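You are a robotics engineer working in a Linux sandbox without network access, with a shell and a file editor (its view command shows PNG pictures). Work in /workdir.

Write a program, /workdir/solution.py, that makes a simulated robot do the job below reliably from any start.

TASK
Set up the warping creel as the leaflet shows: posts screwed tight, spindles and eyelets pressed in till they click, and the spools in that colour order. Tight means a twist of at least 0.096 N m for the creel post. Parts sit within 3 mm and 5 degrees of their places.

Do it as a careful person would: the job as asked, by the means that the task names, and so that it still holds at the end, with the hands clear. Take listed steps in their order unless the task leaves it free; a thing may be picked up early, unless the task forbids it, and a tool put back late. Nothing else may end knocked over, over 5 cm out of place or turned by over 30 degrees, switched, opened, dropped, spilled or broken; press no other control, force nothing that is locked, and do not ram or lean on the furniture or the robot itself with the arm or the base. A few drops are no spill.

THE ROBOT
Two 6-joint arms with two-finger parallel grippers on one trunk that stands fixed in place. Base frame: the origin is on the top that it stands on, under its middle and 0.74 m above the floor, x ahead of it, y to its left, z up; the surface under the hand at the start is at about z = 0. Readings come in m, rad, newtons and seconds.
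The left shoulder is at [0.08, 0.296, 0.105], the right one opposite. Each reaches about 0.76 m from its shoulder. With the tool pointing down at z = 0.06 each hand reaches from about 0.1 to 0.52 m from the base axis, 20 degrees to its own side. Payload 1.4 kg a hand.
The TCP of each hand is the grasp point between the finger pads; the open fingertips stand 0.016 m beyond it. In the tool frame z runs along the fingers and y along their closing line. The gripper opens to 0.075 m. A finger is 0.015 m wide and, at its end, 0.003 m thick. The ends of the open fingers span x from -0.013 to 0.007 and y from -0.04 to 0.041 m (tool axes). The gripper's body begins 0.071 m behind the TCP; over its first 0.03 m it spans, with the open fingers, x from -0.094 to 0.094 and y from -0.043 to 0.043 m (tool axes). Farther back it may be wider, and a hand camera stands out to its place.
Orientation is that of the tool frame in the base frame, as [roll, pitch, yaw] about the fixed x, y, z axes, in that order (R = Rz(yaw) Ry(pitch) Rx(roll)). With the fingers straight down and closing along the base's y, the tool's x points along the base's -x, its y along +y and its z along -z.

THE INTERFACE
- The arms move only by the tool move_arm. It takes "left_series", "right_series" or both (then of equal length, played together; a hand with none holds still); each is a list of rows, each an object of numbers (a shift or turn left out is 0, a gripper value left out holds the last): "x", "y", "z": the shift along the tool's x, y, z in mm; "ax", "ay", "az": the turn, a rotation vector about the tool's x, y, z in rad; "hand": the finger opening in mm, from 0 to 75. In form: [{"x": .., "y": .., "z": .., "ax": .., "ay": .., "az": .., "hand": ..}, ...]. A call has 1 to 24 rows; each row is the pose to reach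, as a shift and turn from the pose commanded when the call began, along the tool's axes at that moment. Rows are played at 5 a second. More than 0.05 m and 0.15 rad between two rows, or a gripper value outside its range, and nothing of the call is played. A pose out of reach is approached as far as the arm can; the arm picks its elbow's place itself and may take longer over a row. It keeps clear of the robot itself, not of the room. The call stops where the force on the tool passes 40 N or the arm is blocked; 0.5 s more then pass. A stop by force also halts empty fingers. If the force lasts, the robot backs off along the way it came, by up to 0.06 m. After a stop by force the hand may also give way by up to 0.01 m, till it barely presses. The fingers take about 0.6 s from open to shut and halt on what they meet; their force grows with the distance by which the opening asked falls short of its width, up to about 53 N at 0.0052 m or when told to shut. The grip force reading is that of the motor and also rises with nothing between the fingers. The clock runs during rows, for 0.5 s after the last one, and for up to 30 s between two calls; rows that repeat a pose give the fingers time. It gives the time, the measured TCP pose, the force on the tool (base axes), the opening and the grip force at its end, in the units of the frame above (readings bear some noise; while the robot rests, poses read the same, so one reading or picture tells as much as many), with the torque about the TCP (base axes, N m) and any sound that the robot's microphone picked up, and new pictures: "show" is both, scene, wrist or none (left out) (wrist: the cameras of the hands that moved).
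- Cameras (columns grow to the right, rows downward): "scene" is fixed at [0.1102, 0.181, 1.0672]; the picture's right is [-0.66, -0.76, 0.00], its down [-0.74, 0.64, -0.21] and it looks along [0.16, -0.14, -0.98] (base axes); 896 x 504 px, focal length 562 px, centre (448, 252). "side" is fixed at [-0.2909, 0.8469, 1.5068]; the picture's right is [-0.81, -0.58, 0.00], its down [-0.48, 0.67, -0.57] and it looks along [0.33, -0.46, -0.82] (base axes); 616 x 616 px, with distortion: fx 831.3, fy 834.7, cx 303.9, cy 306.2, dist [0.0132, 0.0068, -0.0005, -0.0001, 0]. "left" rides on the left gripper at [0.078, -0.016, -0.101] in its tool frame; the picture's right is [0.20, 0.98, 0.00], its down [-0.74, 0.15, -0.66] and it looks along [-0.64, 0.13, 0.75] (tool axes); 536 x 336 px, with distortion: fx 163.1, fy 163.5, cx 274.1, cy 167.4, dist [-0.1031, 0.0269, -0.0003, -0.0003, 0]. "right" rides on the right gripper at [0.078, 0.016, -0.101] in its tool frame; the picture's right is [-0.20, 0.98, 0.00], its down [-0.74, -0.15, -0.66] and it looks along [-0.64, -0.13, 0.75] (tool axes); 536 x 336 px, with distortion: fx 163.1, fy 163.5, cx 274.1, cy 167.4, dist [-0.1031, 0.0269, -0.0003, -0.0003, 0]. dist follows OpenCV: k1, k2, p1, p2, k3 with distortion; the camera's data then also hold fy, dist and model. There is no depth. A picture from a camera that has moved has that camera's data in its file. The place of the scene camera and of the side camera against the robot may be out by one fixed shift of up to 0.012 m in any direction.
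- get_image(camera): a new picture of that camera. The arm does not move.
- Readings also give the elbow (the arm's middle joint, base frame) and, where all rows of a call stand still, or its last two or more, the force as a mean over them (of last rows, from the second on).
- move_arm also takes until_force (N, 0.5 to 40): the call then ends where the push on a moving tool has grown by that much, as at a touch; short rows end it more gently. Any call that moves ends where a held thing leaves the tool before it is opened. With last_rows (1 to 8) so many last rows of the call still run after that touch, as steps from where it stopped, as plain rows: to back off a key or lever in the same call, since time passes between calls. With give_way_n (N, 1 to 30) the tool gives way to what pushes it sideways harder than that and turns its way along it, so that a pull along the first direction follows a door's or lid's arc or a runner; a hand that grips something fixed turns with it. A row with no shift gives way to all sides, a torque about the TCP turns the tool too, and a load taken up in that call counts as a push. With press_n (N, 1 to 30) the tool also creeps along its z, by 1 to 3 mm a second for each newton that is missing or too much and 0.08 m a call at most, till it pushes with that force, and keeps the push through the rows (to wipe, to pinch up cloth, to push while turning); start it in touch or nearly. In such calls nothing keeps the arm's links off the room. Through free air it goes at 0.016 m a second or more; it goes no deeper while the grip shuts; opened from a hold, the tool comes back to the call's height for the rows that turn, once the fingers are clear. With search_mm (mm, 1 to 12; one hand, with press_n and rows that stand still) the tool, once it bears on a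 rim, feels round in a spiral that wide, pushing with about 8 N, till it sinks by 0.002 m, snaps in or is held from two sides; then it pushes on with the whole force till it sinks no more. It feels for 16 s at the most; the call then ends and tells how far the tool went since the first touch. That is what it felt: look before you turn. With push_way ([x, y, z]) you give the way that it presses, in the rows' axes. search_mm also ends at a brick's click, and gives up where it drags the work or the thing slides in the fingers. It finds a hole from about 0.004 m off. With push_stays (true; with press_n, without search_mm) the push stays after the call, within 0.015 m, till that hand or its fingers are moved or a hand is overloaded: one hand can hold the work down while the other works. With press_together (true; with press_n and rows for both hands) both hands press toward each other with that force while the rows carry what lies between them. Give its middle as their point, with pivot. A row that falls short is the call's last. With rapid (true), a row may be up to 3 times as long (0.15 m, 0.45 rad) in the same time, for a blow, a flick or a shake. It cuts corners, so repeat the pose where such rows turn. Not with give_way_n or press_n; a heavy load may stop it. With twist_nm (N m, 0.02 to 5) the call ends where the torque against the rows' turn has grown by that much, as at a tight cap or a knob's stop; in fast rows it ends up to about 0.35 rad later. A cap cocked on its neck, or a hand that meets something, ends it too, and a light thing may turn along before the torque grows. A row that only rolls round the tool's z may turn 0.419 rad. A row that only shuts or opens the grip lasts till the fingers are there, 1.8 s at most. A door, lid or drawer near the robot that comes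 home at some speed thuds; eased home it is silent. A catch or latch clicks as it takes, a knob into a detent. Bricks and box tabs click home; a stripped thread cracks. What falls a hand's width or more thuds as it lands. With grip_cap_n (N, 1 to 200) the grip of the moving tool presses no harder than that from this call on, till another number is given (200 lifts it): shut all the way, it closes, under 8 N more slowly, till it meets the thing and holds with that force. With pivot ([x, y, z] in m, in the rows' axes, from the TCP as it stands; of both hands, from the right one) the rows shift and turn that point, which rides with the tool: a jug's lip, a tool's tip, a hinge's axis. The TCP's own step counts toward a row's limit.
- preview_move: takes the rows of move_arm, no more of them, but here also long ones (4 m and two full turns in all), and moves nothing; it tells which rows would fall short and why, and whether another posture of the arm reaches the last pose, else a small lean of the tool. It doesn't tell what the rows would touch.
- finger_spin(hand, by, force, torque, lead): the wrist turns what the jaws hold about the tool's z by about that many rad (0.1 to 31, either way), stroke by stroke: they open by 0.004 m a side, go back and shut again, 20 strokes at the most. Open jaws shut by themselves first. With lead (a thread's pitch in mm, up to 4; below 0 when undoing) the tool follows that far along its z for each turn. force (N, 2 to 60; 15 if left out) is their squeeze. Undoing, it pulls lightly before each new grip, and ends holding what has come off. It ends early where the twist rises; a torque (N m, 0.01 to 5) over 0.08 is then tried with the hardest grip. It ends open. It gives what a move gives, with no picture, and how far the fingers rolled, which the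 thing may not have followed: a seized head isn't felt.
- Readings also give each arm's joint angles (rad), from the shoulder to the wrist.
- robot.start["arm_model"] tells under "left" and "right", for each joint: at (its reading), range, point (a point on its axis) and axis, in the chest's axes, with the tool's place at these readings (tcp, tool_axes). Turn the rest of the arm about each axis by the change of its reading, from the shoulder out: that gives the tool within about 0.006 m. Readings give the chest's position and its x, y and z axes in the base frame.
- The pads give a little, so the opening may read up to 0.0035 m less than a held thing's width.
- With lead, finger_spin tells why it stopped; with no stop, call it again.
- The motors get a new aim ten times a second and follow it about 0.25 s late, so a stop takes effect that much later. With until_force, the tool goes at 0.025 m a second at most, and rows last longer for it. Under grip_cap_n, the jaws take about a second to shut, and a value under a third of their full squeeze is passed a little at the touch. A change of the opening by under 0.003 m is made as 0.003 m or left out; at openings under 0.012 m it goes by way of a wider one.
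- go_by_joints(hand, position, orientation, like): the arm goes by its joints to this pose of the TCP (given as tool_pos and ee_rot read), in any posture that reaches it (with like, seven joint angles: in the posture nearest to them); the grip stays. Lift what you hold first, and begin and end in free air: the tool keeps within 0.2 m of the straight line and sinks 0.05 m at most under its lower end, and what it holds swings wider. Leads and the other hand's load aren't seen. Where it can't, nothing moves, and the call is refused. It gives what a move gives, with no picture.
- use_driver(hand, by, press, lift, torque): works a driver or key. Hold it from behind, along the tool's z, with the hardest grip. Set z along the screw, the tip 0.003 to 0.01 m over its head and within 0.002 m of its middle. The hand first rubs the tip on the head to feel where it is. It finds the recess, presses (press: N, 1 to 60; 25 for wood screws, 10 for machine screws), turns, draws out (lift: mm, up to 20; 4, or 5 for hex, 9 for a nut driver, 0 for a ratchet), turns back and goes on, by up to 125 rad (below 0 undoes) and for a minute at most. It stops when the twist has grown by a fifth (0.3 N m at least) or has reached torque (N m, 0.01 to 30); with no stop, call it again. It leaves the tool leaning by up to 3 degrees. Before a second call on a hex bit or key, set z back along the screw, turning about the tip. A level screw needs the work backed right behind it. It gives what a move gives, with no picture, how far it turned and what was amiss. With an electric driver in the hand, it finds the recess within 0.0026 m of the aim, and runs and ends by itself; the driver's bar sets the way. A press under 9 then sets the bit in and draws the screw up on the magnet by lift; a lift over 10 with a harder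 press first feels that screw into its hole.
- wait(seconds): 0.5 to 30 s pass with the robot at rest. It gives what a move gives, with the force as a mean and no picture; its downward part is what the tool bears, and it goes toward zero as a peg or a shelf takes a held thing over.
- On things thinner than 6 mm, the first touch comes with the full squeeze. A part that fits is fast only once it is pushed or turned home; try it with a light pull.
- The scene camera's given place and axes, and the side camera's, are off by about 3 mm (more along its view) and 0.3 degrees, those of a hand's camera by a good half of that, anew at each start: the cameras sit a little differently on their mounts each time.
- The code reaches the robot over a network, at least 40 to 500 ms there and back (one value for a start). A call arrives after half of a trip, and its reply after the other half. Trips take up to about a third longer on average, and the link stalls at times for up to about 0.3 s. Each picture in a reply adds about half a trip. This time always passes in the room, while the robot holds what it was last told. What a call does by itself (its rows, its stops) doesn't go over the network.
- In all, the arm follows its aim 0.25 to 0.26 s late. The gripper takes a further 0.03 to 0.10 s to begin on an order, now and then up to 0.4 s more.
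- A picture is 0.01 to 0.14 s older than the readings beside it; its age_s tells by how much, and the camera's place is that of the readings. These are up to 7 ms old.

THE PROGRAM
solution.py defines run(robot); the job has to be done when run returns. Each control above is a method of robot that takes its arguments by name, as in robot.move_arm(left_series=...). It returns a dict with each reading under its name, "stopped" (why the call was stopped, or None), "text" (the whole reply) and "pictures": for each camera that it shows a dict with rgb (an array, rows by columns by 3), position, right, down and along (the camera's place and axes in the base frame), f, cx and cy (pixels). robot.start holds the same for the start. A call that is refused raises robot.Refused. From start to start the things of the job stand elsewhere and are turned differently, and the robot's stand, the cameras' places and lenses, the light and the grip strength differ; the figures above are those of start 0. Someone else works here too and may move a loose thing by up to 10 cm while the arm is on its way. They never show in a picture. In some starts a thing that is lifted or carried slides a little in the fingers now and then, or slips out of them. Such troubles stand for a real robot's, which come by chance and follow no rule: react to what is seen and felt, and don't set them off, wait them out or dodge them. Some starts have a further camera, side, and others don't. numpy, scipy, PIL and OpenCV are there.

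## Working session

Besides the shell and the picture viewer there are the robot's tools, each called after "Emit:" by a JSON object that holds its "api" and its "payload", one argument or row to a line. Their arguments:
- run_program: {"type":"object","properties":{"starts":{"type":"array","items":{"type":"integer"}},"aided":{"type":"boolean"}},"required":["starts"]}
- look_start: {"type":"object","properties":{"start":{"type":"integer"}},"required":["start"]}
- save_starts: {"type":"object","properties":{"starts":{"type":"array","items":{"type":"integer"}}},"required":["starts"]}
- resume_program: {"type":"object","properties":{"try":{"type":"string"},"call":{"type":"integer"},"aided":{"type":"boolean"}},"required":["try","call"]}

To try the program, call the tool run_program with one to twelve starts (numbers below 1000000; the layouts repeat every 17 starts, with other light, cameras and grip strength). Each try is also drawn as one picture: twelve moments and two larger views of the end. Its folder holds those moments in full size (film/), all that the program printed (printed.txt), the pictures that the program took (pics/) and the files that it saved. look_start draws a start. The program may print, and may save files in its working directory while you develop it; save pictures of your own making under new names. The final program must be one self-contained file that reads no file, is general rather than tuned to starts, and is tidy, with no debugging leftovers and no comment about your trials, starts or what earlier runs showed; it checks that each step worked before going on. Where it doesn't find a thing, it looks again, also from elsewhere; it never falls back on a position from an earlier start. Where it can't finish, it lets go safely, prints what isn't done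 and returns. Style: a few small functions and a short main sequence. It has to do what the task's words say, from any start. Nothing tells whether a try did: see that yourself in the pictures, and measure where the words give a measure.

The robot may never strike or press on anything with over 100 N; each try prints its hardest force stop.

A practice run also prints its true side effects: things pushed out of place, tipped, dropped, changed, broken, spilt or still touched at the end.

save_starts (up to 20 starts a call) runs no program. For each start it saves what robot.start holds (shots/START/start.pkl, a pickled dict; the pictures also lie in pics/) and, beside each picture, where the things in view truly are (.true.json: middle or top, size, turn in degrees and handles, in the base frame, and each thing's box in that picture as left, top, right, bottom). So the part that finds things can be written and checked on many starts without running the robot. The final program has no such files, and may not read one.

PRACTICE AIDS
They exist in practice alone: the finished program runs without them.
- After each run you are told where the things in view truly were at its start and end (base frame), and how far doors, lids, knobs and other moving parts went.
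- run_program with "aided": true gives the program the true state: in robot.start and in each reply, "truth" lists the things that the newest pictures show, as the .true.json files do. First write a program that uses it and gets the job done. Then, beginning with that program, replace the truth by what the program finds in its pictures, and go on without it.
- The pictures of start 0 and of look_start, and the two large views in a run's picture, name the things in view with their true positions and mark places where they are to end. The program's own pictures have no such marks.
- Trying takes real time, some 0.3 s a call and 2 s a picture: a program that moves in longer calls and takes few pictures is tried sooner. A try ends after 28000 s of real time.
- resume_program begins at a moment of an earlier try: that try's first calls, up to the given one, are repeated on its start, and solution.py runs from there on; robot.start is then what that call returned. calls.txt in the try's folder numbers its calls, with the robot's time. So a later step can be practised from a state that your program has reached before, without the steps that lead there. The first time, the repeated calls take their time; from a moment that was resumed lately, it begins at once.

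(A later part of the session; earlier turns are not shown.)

```bash
cd /workdir; ls; wc -l src/*.py
```

```text
__pycache__
aid.py
arm0.py
cam.py
cmp.py
d1.py
d10.py
d11.py
d12.py
d13.py
d2.py
d3.py
d4.py
d5.py
d6.py
d7.py
d8.py
d9.py
data
dev.py
devrun.py
dims.py
ds.py
e1.py
e2.py
e3.py
e4.py
e5.py
e6.py
e7.py
ed.py
gv.py
kin.py
last.sh
lc.sh
lg.sh
mont.py
mv.py
old_g_skill.txt
ov.py
p1.py
p2.py
p3.py
p4.py
p5.py
p6.py
pics
runs
shots
show.py
solution.py
src
src_019
st.py
start0
study.py
study2.py
study3.py
study4.py
study5.py
t1.py
t2.py
t3.py
t4.py
t5.py
tr.py
v
vis.py
   102 src/a_geo.py
   219 src/b_shape.py
   218 src/c2_find.py
   339 src/c_track.py
   195 src/d_arm.py
   173 src/e_plan.py
   215 src/f_grasp.py
   269 src/g_look.py
   343 src/h_skill.py
    16 src/i_main.py
  2089 total
```

```bash
cd /workdir; cat src/h_skill.py
```

```text
from g_look import *

# ---------------------------------------------------------------- handling the parts

NEAR = 5 * MM
TURNING_GRIP, TIGHT, THREAD_TURNS, PUSHES = 28, 0.11, 4.4, (8, 14, 19, 24, 28, 32, 35)


class Seat:
    """The place of a part on the part in another seat."""

    def __init__(self, kind, on, place, turn=0.0, part=None):
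        self.kind, self.on, self.local, self.part, self.done = kind, on, pose(place, Z * turn), part, False

    def at(self, height=0.0):
        return self.on.part.pose @ self.local @ pose(Z * height)


def has_hold(arm, grip):
    """Whether the fingers stand as far apart as they do with this grip."""
    return abs(arm.opening - grip.width + 1.3 * MM) < 2.7 * MM


def loosen(arm, share=1.0):
    """Allow that the held thing may have slid between the pads."""
    arm.world.doubt(arm.held, share * SLIDE, arm.hand.pose)


def jog(fixture, size):
    """Allow that a fixture may have been pushed by about size mm."""
    fixture.world.forget(fixture, 1, size * spread(1, 1, 0, 0, 0, 0.3))


def reach_for(shop, thing, grasp):
    """Put the open fingers round a thing, drawing back for another try if they come to rest beside the mark."""
    arm, drift = turn_of(grasp.arm), np.zeros(3)
    start = stand_off(arm, thing.pose @ grasp.turn @ grasp.hold, grasp.opening)
    need(set_opening(arm, grasp.opening) and travel(arm, arm.posture(start)), 'there is no way to the ' + thing.kind)
    for attempt in range(3):
        shop.look(arm)
        need(min(other.trust for other in shop.loose()) > LOST, 'things have moved')
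        mark = thing.pose @ grasp.turn @ grasp.hold
        need(arm.move(pose(-drift) @ mark, 7 * MM), 'the hand stopped short of the ' + thing.kind)
        miss = (arm.hand.pose - mark)[:3, 3]
        log('   reached', miss / MM, arm.force)
        if norm(miss) < (3.5 + attempt) * MM and miss[2] < 3.5 * MM:
            return
        drift = np.clip(drift + 0.6 * miss, -4 * MM, 4 * MM)
        arm.move(start)
    raise Snag('the fingers do not get round the ' + thing.kind)


def take(shop, thing, grasp):
    """Pick a thing up and lift it clear."""
    arm, thing.grip = grasp.arm, grasp.grip
    reach_for(shop, thing, grasp)
    arm.grip(0, grasp.grip.force)
    hand = arm.hand.pose
    miss = twist(inv(hand) @ thing.pose @ grasp.turn @ grasp.hold)
    log('   gripped %.1f' % (arm.opening / MM), miss / spread(*[1] * 6))
    for kind in FIXTURES[1:]:
        jog(shop[kind], 0.3)
    need(has_hold(arm, thing.grip), 'the fingers missed the ' + thing.kind)
    thing.place(hand @ pose(miss[:3] * (X + Z), miss[3:] * Y) @ inv(grasp.hold), spread(1.2, 0.4, 1.2, 0.5, 3, 0.5), arm.hand, hand)
    arm.held = thing
    need(arm.move(pose(Z * LIFT) @ hand, 5 * MM) and has_hold(arm, thing.grip), 'the %s did not come up' % thing.kind)
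    shop.look(arm)


def let_go(arm, where, sigma, parent=None):
    """Open the fingers, with the thing coming to rest at a pose, and draw the hand back."""
    thing = arm.held
    arm.grip(thing.grip.width + 0.7 * thing.grip.spare)
    arm.held = None
    thing.place(where, sigma, parent)
    arm.world.look(arm)
    arm.move(stand_off(arm, arm.hand.pose, arm.opening), 7 * MM)


def put_down(shop, arm, places):
    """Put the held thing down at the easiest of these resting places."""
    thing = arm.held
    merit, turns = rate_at_rest(arm, thing, thing.grip, places, inv(thing.local)[None], least=-2 * MM)
    order = np.argsort(5 * norm(places[:, :3, 3] - thing.pose[:3, 3], axis=1) - merit[:, 0])[:min(np.isfinite(merit).sum(), 5)]
    place = next((m for m in places[order] @ turns[order, 0] if travel(arm, arm.posture(pose(Z * 0.02) @ m @ inv(thing.local)))), None)
    need(place is not None, 'there is no way to put the %s down' % thing.kind)
    shop.look(arm)
    need(arm.move(place @ inv(thing.local), 5 * MM), 'the %s was not put down' % thing.kind)
    let_go(arm, pose(thing.pose[:3, 3] * [1, 1, 0] - place[:3, 3] * [1, 1, 0]) @ place, spread(2, 2, 2, 2, 2, 2))


class Fitting:
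    """Guides the part in an arm's fingers into its seat, while the other hand's camera watches from the side."""

    def __init__(self, arm, seat):
        self.arm, self.seat, self.part, self.grip, self.shop = arm, seat, arm.held, arm.held.grip, arm.world
        merit, turns = rate_at_seat(arm, self.part, seat, inv(self.part.local)[None], least=-2 * MM)
        need(np.isfinite(merit[0]), 'the %s is held awry' % seat.kind)
        self.turn, tips = turns[0], np.outer(POST_ROW, X) if seat.kind == 'rail' else [Z * self.part.shape.bounds[0, 2]]
        self.tips = np.array(sorted(tips, key=lambda tip: norm(apply(self.part.local, tip))))
        self.aims = np.tile(Z * (self.grip.entry + HOVER), (len(tips), 1))
        self.misses = [[] for _ in tips]

    def homes(self):
        return apply(self.seat.at() @ self.turn, self.tips)

    def offsets(self):
        """Where each tip of the part is against its home."""
        return apply(self.part.pose, self.tips) - self.homes()

    def drifts(self):
        """How far each tip is wont to end beside its aim."""
        return np.array([sum(misses, np.zeros(3)) / (len(misses) + 0.5) for misses in self.misses])

    def tool(self):
        """The tool pose that puts the tips at their aims."""
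        centre, aims = self.homes().mean(0), self.aims - self.drifts()
        levers = self.homes() - centre
        turn = np.cross(levers, aims).sum(0) / (np.square(levers).sum() + 1e-9)
        return pose(centre + aims.mean(0), turn) @ pose(-centre) @ self.seat.at() @ self.turn @ inv(self.part.local)

    def check(self, moved):
        need(moved and has_hold(self.arm, self.grip), 'the %s met something' % self.seat.kind)

    def go(self, k, height, step):
        self.aims[k, 2] = height
        self.check(self.arm.move(self.tool(), step))

    def watch(self, k):
        """Bring the other hand's camera to where it sees a tip well, from another side than before."""
        other, ring = self.arm.other, 7 * MM * heading(np.arange(4) * np.pi / 2)
        points = apply(self.part.pose, self.tips[k]) + np.vstack([0 * Z, ring, ring + 8 * MM * Z, 0.03 * Z, 0.06 * Z])
        eyes = [arm.camera.pose[:3, 3] for arm in (self.arm, other)][:1 + bool(self.misses[k])]
        any(travel(other, q) for q in viewpoints(other, points, (0.16, 0.38), eyes, sideways=True)[:6])

    def look(self, share):
        loosen(self.arm, share)
        views = [self.shop.look(arm) for arm in self.shop.arms]
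        if share == 1 and self.seat.kind in ('post', 'spindle'):
            slide_into_place(self.part, views)
        need(self.part.trust > LOST, 'the %s is not to be seen in the hand' % self.seat.kind)

    def approach(self, k, aside):
        """Bring a tip to a point just over its hole."""
        self.aims[k] = Z * (self.grip.entry + NEAR) + aside
        for _ in range(4):
            if norm((self.offsets() - self.aims)[k] * [1, 1, 0.3]) < 1.2 * MM:
                return
            self.check(self.arm.move(self.tool(), 3 * MM) if k else self.arm.creep(self.tool()))
            log('     near', self.offsets()[k] / MM)
            self.misses[k].append((self.offsets() - self.aims + self.drifts())[k].clip(-5 * MM, 5 * MM))

    def sinks(self, k):
        """Lower a tip into its hole; tells whether it went along, by the arm's readings and then by the pictures."""
        for depth in (5 * MM, min(self.grip.entry - self.grip.release + MM, 11 * MM)):
            self.go(k, self.grip.entry - depth, 3 * MM)
            log('     sink %.0f' % (depth / MM), self.offsets()[k] / MM, self.arm.force)
            if self.offsets()[k, 2] > self.grip.entry - 1.2 * MM - 0.3 * depth:
                return False
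        self.look(0.3)
        log('     seen', self.offsets()[k] / MM)
        return self.offsets()[k, 2] < self.grip.entry - 4 * MM and norm(self.offsets()[k, :2]) < 4 * MM

    def enter(self, k):
        """Get one tip into its hole, trying again a little aside while it lands on the rim."""
        entry = self.grip.entry
        for attempt in range(13):
            if attempt % 6 == 0:
                self.watch(k)
            self.look(0.3 if attempt % 3 else 1)
            log('   hover', k, attempt, self.offsets()[k] / MM, 'in hand', twist(self.part.local) / spread(*[1] * 6))
            self.approach(k, heading(2.4 * attempt) * np.clip(0.35 * (attempt - 3), 0, 2.5) * MM)
            if attempt:
                if self.sinks(k):
                    return
                self.go(k, entry + HOVER, 6 * MM)
                jog(self.shop.base, 0.2)
        raise Snag('the %s does not go in' % self.seat.kind)

    def run(self):
        need(any(travel(self.arm, self.arm.posture(pose(Z * more) @ self.tool())) for more in (0.01, 0)),
             'there is no way to the seat of the ' + self.seat.kind)
        for k in range(len(self.tips)):
            self.enter(k)
        if self.offsets()[:, 2].max() > self.grip.release + 0.02:
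            park(self.arm.other)
        self.go(slice(None), self.grip.release - MM, 5 * MM)
        log('   down', self.offsets().ravel() / MM, self.arm.force)
        need((self.offsets()[:, 2] < self.grip.entry - 3 * MM).all(), 'the %s sticks' % self.seat.kind)
        self.seat.part = self.part
        jog(self.shop.base, 0.3)
        let_go(self.arm, self.seat.at(self.grip.release - MM), spread(0.3, 0.3, 2, 0.5, 0.5, 0), self.seat.on.part)
        self.shop.look(self.arm.other)
        log('   seated', twist(inv(self.seat.at()) @ self.part.pose) / spread(*[1] * 6), self.part.trust)
        need(self.part.trust > LOST, 'the %s did not stay in its seat' % self.seat.kind)


def drag(arm, q):
    """Play a stroke; gives the mean torque that the wrist bore in it."""
    torques = []
    for part in np.array_split(q[1:], 2):
        need(arm.play(part, rest=0) or 'left the tool' in arm.reply['text'], 'the post could not be turned')
        torques += [STIFFNESS[5] * arm.strain[5], arm.reply[arm.side + '_wrist_torque'][2]]
    return np.mean(torques)


def screw(shop, seat):
    """Turn a post stroke by stroke till the fingers, with a squeeze that twists well enough, twice slip on it."""
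    post = seat.part
    arm, hold = turning_hold(post)
    q = stroke(turn_of(arm), post, hold)
    need(len(q) > 6 and set_opening(arm, 0.04) and travel(arm, arm.posture(stand_off(arm, arm.tool(q[0]), 0.04))),
         'there is no way to turn the post')
    shop.look(arm)
    need(post.trust > LOST and arm.move(arm.tool(stroke(arm, post, hold)[0]), 7 * MM), 'the post is not within reach')
    turned, slips = 0, 0
    while (slips < 2 or turned < THREAD_TURNS) and turned < 2 * THREAD_TURNS:
        q = stroke(arm, post, hold)
        need(arm.play(q[:1]) and arm.grip(0, TURNING_GRIP) and has_hold(arm, post.grip), 'the fingers missed the post')
        torque = drag(arm, q)
        arm.grip(0.036)
        torque += drag(arm, q[::-1])
        turned, slips = turned + (len(q) - 1) * 6.5 / 360, (slips + 1) * (torque > TIGHT)
        jog(shop.base, 2.5 if slips else 0.5)
        shop.forget(post, 1, spread(0, 0, 0.6, 0, 0, 0))
        shop.look(arm)
        log('   stroke %.2f torque %.2f' % (turned, torque), twist(inv(seat.at()) @ post.pose) / spread(*[1] * 6))
    arm.move(stand_off(arm, arm.hand.pose, arm.opening), 7 * MM)
    need(slips >= 2, 'the post does not tighten')


def press(shop, seat):
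    """Bear down on a part with the shut fingertips, ever harder, till it clicks."""
    part = seat.part
    top = Z * part.shape.bounds[1, 2]
    options = sorted((option for arm in shop.arms for option in push_poses(arm, apply(part.pose, top))), key=lambda o: o[0])
    for _, arm, tool in options[:5]:
        if set_opening(turn_of(arm), 0) and travel(arm, arm.posture(pose(apply(part.pose, top) + 0.014 * Z) @ tool)):
            break
    else:
        raise Snag('there is no way to press the ' + seat.kind)
    for height in (5 * MM, -2 * MM):
        shop.look(arm)
        need(part.trust > LOST and arm.move(pose(apply(part.pose, top) + height * Z) @ tool, 3 * MM), 'the %s is not within reach' % seat.kind)
    q, clicks = arm.q, arm.clicks
    give = yielding(arm, q, apply(part.pose, top))
    log('   press', arm.side, 'lean %.0f' % (np.arccos(-tool[2, 2]) / DEG), give * 30 / DEG)
    for force in PUSHES:
        if not arm.steer([forward(np.clip(q + force * give, LOW + 0.003, HIGH - 0.003), arm.side)] * 2) or arm.clicks > clicks:
            break
        log('    push', force, arm.force, (arm.q - q) / DEG)
    arm.steer([forward(q + share * force * give, arm.side) for share in (0.6, 0.3, 0, 0)])
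    arm.move(pose(apply(part.pose, top) + 0.014 * Z) @ tool, 5 * MM)
    jog(shop.base, 1)
    shop.look(arm)
    need(arm.clicks > clicks, 'the %s did not click' % seat.kind)


def bring(shop, seat):
    """Fetch a part and set it into its seat; if no one grasp will do for that, put it down in between."""
    for _ in range(4):
        thing = fetch(shop, seat.kind)
        grasp, rest = plan(thing, seat)
        thing.tries += 1
        need(grasp, 'the %s cannot be grasped' % seat.kind)
        log(' ', seat.kind, middle(thing) / MM, grasp.arm.side, 'merit %.1f' % grasp.merit, twist(grasp.hold) / spread(*[1] * 6), 'rest' if rest is not None else '')
        take(shop, thing, grasp)
        if rest is None:
            return Fitting(grasp.arm, seat).run()
        put_down(shop, grasp.arm, rest[None])
        thing.tries = -1
    raise Snag('the %s cannot be brought to its seat' % seat.kind)


def lift_out(arm):
    """Raise the held thing straight up till it is clear of everything, or as far as the arm can."""
    tools = pose(Z * np.arange(0.02, 0.125, 0.01)[:, None]) @ arm.hand.pose
    tools = tools[np.cumprod(joint_room(arm.posture(tools)) > 0.01) > 0]
    if len(tools):
        arm.move(tools[np.minimum(clearance(arm, arm.posture(tools), load=load_of(arm), alone=True), 0.02).argmax()], 5 * MM)


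def free_hands(shop):
    """Get both hands empty and clear of things."""
    for arm in shop.arms:
        thing = arm.held
        if thing and has_hold(arm, thing.grip):
            lift_out(turn_of(arm))
            put_down(shop, arm, resting_places(thing))
        elif thing:
            thing.place(thing.pose, np.zeros(6))
            arm.held, thing.trust = None, 2 * LOST
        if clearance(arm, arm.q[None]) < 0.01:
            arm.grip(min(arm.opening + 0.008, 0.075))
            arm.move(stand_off(arm, arm.hand.pose, arm.opening), 7 * MM)


def mount(shop, seat):
    """Fill a seat and make its part fast, with fresh tries after snags."""
    for attempt in range(6):
        try:
            if attempt:
                free_hands(shop)
                if seat.part and seat.part.trust < LOST:
                    seat.part.place(seat.part.pose, np.zeros(6))
                    seat.part.trust, seat.part = 2 * LOST, None
                catch_up(shop, [])
            if seat.part is None:
                bring(shop, seat)
            if seat.kind in FASTENING:
                FASTENING[seat.kind](shop, seat)
            seat.part.place(seat.at(), spread(0.2, 0.2, 0.3, 0.15, 0.15, 0), seat.on.part)
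            seat.done = True
            return
        except Snag as snag:
            log('SNAG', snag)
            complaint = snag
            for arm in shop.arms:
                arm.shunned.append(arm.q)
    raise complaint


FASTENING = {'post': screw, 'spindle': press, 'eyelet': press}


def seats_of(base, colours):
    """The seats of the creel, in the order of the leaflet."""
    base = Seat('base', None, (0, 0, 0), part=base)
    posts = [Seat('post', base, (0, y, BASE_TOP)) for y in POST_ROW]
    spindles = [Seat('spindle', base, (0, y, BASE_TOP)) for y in ROW]
    spools = [Seat(colour, spindle, (0, 0, 0.005)) for colour, spindle in zip(colours, spindles)]
    rail = Seat('rail', base, (0, 0, BASE_TOP + POST_HEIGHT), 90 * DEG)
    return [*posts, *spindles, *spools, rail, *(Seat('eyelet', rail, (x, 0, RAIL_HEIGHT)) for x in ROW)]


def clear_hands(shop):
    """Put down what is still held and fold both arms away."""
    try:
        free_hands(shop)
    except Snag as snag:
        print('A hand is not free, as %s.' % snag)
    for arm in shop.arms * 2:
        park(arm)
```

```bash
cd /workdir; cat src/g_look.py src/i_main.py
```

```text
from f_grasp import *

# ---------------------------------------------------------------- looking

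FIXTURES = ('base', 'spindle board', 'spool board')
PARTS = ('rail', 'post', 'post', *COLOURS, *['spindle'] * 4, *['eyelet'] * 4)
LOST, SLIDE = -4, spread(2.5, 0.1, 2.5, 0.1, 2.5, 0.1)
PARKED = np.array([1, -0.6, 0, 1.4, 0, 0])
# Where the leaflet draws the spools, from left to right, in two of its panels.
DRAWN = np.array([[(0, -0.1256 - 0.0168 * i, 0.203 - 0.0025 * i), (0, -0.0234 - 0.0172 * i, 0.0685 - 0.0023 * i)] for i in range(4)])


class Snag(Exception):
    """A step didn't work out."""


def need(condition, complaint):
    if not condition:
        raise Snag(complaint)


class Shop(World):
    """The robot and the things of the job."""

    def __init__(self, robot):
        super().__init__()
        self.robot, self.rng, self.bare = robot, np.random.default_rng(0), np.zeros(GRID.shape[:2], bool)
        self.arms = [Arm(self, robot, side) for side in SHOULDER]
        self.scene = Node(self, picture_pose(robot.start['pictures']['scene']), spread(7, 7, 7, 0.3, 0.3, 0.5))
        for kind, place in (('mast', 0 * X), ('unseen', 0 * X), *(('foot', at * [1, 1, 0]) for at in SHOULDER.values())):
            Node(self, pose(place), kind=kind)
        for kind in (*FIXTURES, 'label', 'leaflet', 'wall', *PARTS):
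            Node(self, kind=kind)
        self.base = self['base']

    def __getitem__(self, kind):
        return next(node for node in self.nodes if node.kind == kind)

    def missing(self, kind):
        return [node for node in self.nodes if node.kind == kind and not node.known]

    def loose(self, kinds=PARTS):
        return [thing for thing in self.things if thing.kind in kinds and thing.parent is None]

    def suspect(self, thing):
        """Allow that a fixture has been pushed or a held thing has slid a long way; tells whether the thing is such."""
        if thing.kind in FIXTURES:
            self.forget(thing, 1, spread(10, 10, 0, 0, 0, 2.5))
        holders = [arm for arm in self.arms if arm.held is thing]
        for arm in holders:
            self.forget(arm.hand, 1, 4 * HAND_DOUBT)
            self.doubt(thing, 3 * SLIDE, arm.hand.pose)
        return thing.kind in FIXTURES or bool(holders)

    def look(self, arm=None, picture=None):
        """Take a picture with a hand's camera, else the scene camera, and bring the model into line with it."""
        name = arm.side if arm else 'scene'
        view = View(picture or self.robot.get_image(camera=name)['pictures'][name], arm.camera if arm else self.scene)
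        for each in self.arms:
            view.hide(np.c_[each.balls(each.q)])
        things = [thing for thing in self.seen if thing.kind != 'leaflet' or self['unseen'].known]
        view.tally = self.fit(view, things, self.suspect) if things else {}
        if view.fitted:
            self.bare |= bare_table(view)
            for thing, (expected, shown) in view.tally.items():
                thing.trust = min(thing.trust + shown - 0.17 * expected, 2)
        if arm:
            view.camera = None
        return view


def park(arm):
    """Fold the arm up out of the way; tells whether it got there."""
    goal = PARKED * np.r_[np.sign(SHOULDER[arm.side][1]), np.ones(5)]
    return norm(goal - arm.q) < 0.1 or travel(arm, goal) or travel(arm, goal * np.r_[0, np.ones(5)])


def turn_of(arm):
    """Make room for this arm."""
    park(arm.other)
    return arm


def view_of(shop, point, distance, arm=None, views=()):
    """Views (one or none) of a point by a hand's camera, if possible from another side than these views."""
    arms = [arm] if arm else sorted(shop.arms, key=lambda arm: norm(point - SHOULDER[arm.side]))
    for more, arm in itertools.product((0, 0.05, 0.1, 0.2), arms):
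        if norm(point - SHOULDER[arm.side]) < 0.8:
            for q in viewpoints(turn_of(arm), [point + 0.02 * Z], [distance + more - 0.02] * 2, [view.pose[:3, 3] for view in views])[:2]:
                if travel(arm, q):
                    view = shop.look(arm)
                    return [view] if view.fitted or sum(expected for expected, _ in view.tally.values()) < 30 else []
    return []


def close_views(shop, point):
    """Views of a point from close by and from two sides."""
    views = view_of(shop, point, 0.19)
    return views + view_of(shop, point, 0.19, views=views)


def overview(shop):
    """A view by the scene camera, with both arms out of its way."""
    for arm in shop.arms:
        park(arm)
    return shop.look()


def middle(thing):
    return apply(thing.pose, thing.shape.bounds.mean(0))


def settle(thing, where, size):
    """Put a thing at rest at a pose that is good to about size mm and degrees."""
    flat = spread(1, 1, 0, 0, 0, 0.4) if thing.shape.boxes else spread(1, 1, 0.2, 0.3, 0.3, 0)
    centre = pose(apply(where, thing.shape.bounds.mean(0)))
    thing.place(where, size * (flat if where[2, 2] > 0.9995 else spread(1, 1, 0.7, 1, 1, 1)), axes=centre)


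def slide_into_place(thing, views, flips=(0,)):
    """Slide a long rod along its axis, and with flips turn it end for end, to where the views show it best."""
    def merit(local):
        thing.local = local
        return sum(Edges(thing.world, view, [thing]).tally()[0] @ [-0.2, 1] for view in views)

    start, length = thing.local, thing.shape.bounds[:, 2].sum()
    best = max((start @ pose(Z * (shift * MM + flip * length), X * np.pi * flip) for flip in flips for shift in range(-14, 15)), key=merit)
    log('   slide', twist(inv(start) @ best) / spread(*[1] * 6), merit(best) - merit(start))
    thing.local = best if merit(best) > merit(start) + 3 / len(flips) else start


def locate(shop, kind, views):
    """Put the missing things of a kind where these views show them; gives the place of a find too faint to count."""
    search = views and shop.missing(kind) and Search(shop, [view.follow() for view in views], kind)
    for thing in shop.missing(kind) if search else []:
        where, expected, shown = search.best()
        log('   locate', kind, where[:3, 3] / MM, where[:3, 2], '%.0f %.2f' % (shown, shown / (expected + 1e-9)))
        if shown < max((0.15 if kind in COLOURS[:3] else 0.32) * expected, 12 if kind == 'eyelet' else 20):
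            return where[:3, 3] if shown > 0.25 * expected else None
        settle(thing, where, 2)
        for view in views:
            shop.fit(view, [thing])
        if kind == 'post' and thing.pose[2, 2] < 0.9:
            slide_into_place(thing, views, (0, 1))
        settle(thing, thing.pose, 1.2)


def hunt(shop, kind, near, views, enough=1):
    """Look from above, after each faint find, and ever wider round a place, till enough loose things of a kind are known."""
    spiral = (np.clip(near + 0.08 * np.sqrt(i) * heading(2.4 * i), [0.1, -0.55, 0], [0.5, 0.85, 0]) for i in itertools.count())
    hints, later = [], []
    for turn in range(24):
        hint = locate(shop, kind, views + later[-6:])
        if len(shop.loose([kind])) >= enough:
            return
        if turn % 8 == 0:
            views = [view for view in views if not view.camera] + [overview(shop)]
        elif hint is not None and all(norm(hint - old) > 0.03 for old in hints):
            hints.append(hint)
            later += close_views(shop, hint)
        else:
            later += view_of(shop, next(spiral), 0.24) + view_of(shop, next(spiral), 0.24)
    raise Snag('no %s is to be seen' % kind)


def shades(shop, views, points):
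    """The mean colour of each row of points, by the views that show them; NaN if none does."""
    total, count = 0, 0
    for view in views:
        pixels, sight = view.follow().project(points), points - view.pose[:3, 3]
        depth, away = shop.cast(view.pose[:3, 3], unit(sight).reshape(-1, 3))[0].reshape(sight.shape[:2]), norm(sight, axis=2)
        weight = (view.shows(pixels) * (depth > away - 5 * MM) * (view.focal[0] / away) ** 2)[..., None]
        total, count = total + (weight * view.sample(view.balanced(), pixels)).sum(1), count + weight.sum(1)
    return total / np.where(count > 0, count, np.nan)


def find_front(shop, views):
    """Turn the model of the base so that its label lies where the views show it."""
    label = SHAPES['label'].edges[:, :3] * [0.5, 0.9, 1] + SHAPES['label'].bounds.mean(0) * [0.5, 0, 0]
    front, back = shades(shop, views, apply(shop.base.pose, [label, label * [-1, 1, 1]]))[:, 2]
    log('   front', front, back)
    need(abs(front - back) > 0.2, "the base's label is not to be seen")
    shop.base.place(shop.base.pose @ about_z(np.pi * (back > front)), np.zeros(6))
    shop['label'].place(shop.base.pose, np.zeros(6), shop.base)


def read_leaflet(shop, views):
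    """The colours of the spools, from left to right, as the leaflet draws them."""
    points = apply(shop['leaflet'].pose, (DRAWN[:, :, None] + Z * np.array([[-3], [0], [3]]) * MM).reshape(4, -1, 3))
    for _ in range(5):
        tints = chroma(shades(shop, views, points))
        tints -= tints.mean(0)
        fits = sorted((np.sum(unit(tints.ravel()) * TINTS[[COLOUR[name] for name in order]].ravel()), order)
                      for order in itertools.permutations(COLOURS))
        log('   leaflet', fits[-1], fits[-2][0])
        if fits[-1][0] > 1.02 * fits[-2][0] > 1:
            return fits[-1][1]
        views = views + view_of(shop, points.mean((0, 1)), 0.3, views=views)
    raise Snag('the leaflet cannot be read')


def survey(shop):
    """Find the fixtures and the tall parts from high above; gives the order of the colours."""
    views = [shop.look(picture=shop.robot.start['pictures']['scene'])]
    for arm in shop.arms:
        arm.play(arm.sweep(arm.q, arm.q - [0, 0.55, 0, 0, 0, 0]), rest=0)
    views.append(overview(shop))
    for kind in FIXTURES:
        hunt(shop, kind, np.array([0.3, 0.15, 0]), views)
    shop.forget(shop.base, 0, np.zeros(6))
    for arm in shop.arms[::-1]:
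        board = min((middle(shop[kind]) for kind in FIXTURES[1:]), key=lambda at: -at[1] * SHOULDER[arm.side][1])
        for share in (0.55, 0.1, 1.1):
            views += view_of(shop, share * board + (1 - share) * middle(shop.base), 0.36, arm, views[-1:])
    find_front(shop, views)
    for kind in ('leaflet', 'rail', 'post', *COLOURS):
        hunt(shop, kind, home(shop, kind), views, PARTS.count(kind) or 1)
    locate(shop, 'spindle', views)
    sheet = shop['leaflet'].pose
    shop['wall'].place(frame(sheet[:3, 3], sheet[:3, 0], Z), np.zeros(6))
    order = read_leaflet(shop, views)
    shop['unseen'].known = False
    return order


def home(shop, kind):
    """Where things of a kind are first looked for."""
    if kind == 'leaflet':
        return apply(shop.base.pose, 0.2 * X)
    return middle(shop['spool board' if kind in (*COLOURS, 'eyelet') else 'spindle board'])


def catch_up(shop, views):
    """Find those things again that the pictures no longer show at their places."""
    for thing in shop.loose((*FIXTURES, *PARTS)):
        if thing.trust < LOST:
            log('   lost', thing.kind, thing.trust)
            before, count, thing.known = thing.pose, len(shop.loose([thing.kind])), False
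            hunt(shop, thing.kind, before[:3, 3], views, 0 if thing.kind in ('spindle', 'eyelet') else count)
            if thing is shop.base and thing.pose[:3, 0] @ before[:3, 0] < 0:
                settle(thing, thing.pose @ about_z(np.pi), 1.2)


def covered(thing):
    """Whether another loose thing lies on this one."""
    balls = thing.shape.balls
    raised = apply(thing.pose, balls[:, :3]) + Z * np.array([8, 16, 24])[:, None, None] * MM
    return solid_gap([other for other in thing.world.loose() if other is not thing], raised, balls[:, 3]).min() < -2 * MM


def fetch(shop, kind):
    """A loose thing of a kind that lies free, just seen from close by."""
    for _ in range(8):
        if not shop.loose([kind]):
            lost = shop.missing(kind)[0]
            hunt(shop, kind, middle(lost) if lost.pose[:3, 3].any() else home(shop, kind), [])
        thing = min(shop.loose([kind]), key=lambda thing: (covered(thing), thing.tries))
        spot = middle(thing)
        settle(thing, thing.pose, 2)
        views = close_views(shop, spot)
        if views and (kind in ('spindle', 'eyelet') or thing.pose[2, 2] < 0.9):
            thing.known = False
            locate(shop, kind, views)
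        catch_up(shop, views)
        near = [other for other in shop.loose([kind]) if norm(middle(other) - spot) < 0.02]
        if views and near and not covered(near[0]):
            return near[0]
        thing.tries += 1
    raise Snag('no %s can be made out' % kind)
from h_skill import *

# ---------------------------------------------------------------- the job


def run(robot):
    shop, seats = Shop(robot), []
    try:
        seats = seats_of(shop.base, survey(shop))
        for seat in seats:
            mount(shop, seat)
        print('The creel is set up.')
    except Snag as snag:
        print('Not finished, as %s. Still to be mounted: %s.' % (snag, ', '.join(s.kind for s in seats if not s.done) or 'all parts'))
    finally:
        clear_hands(shop)
```

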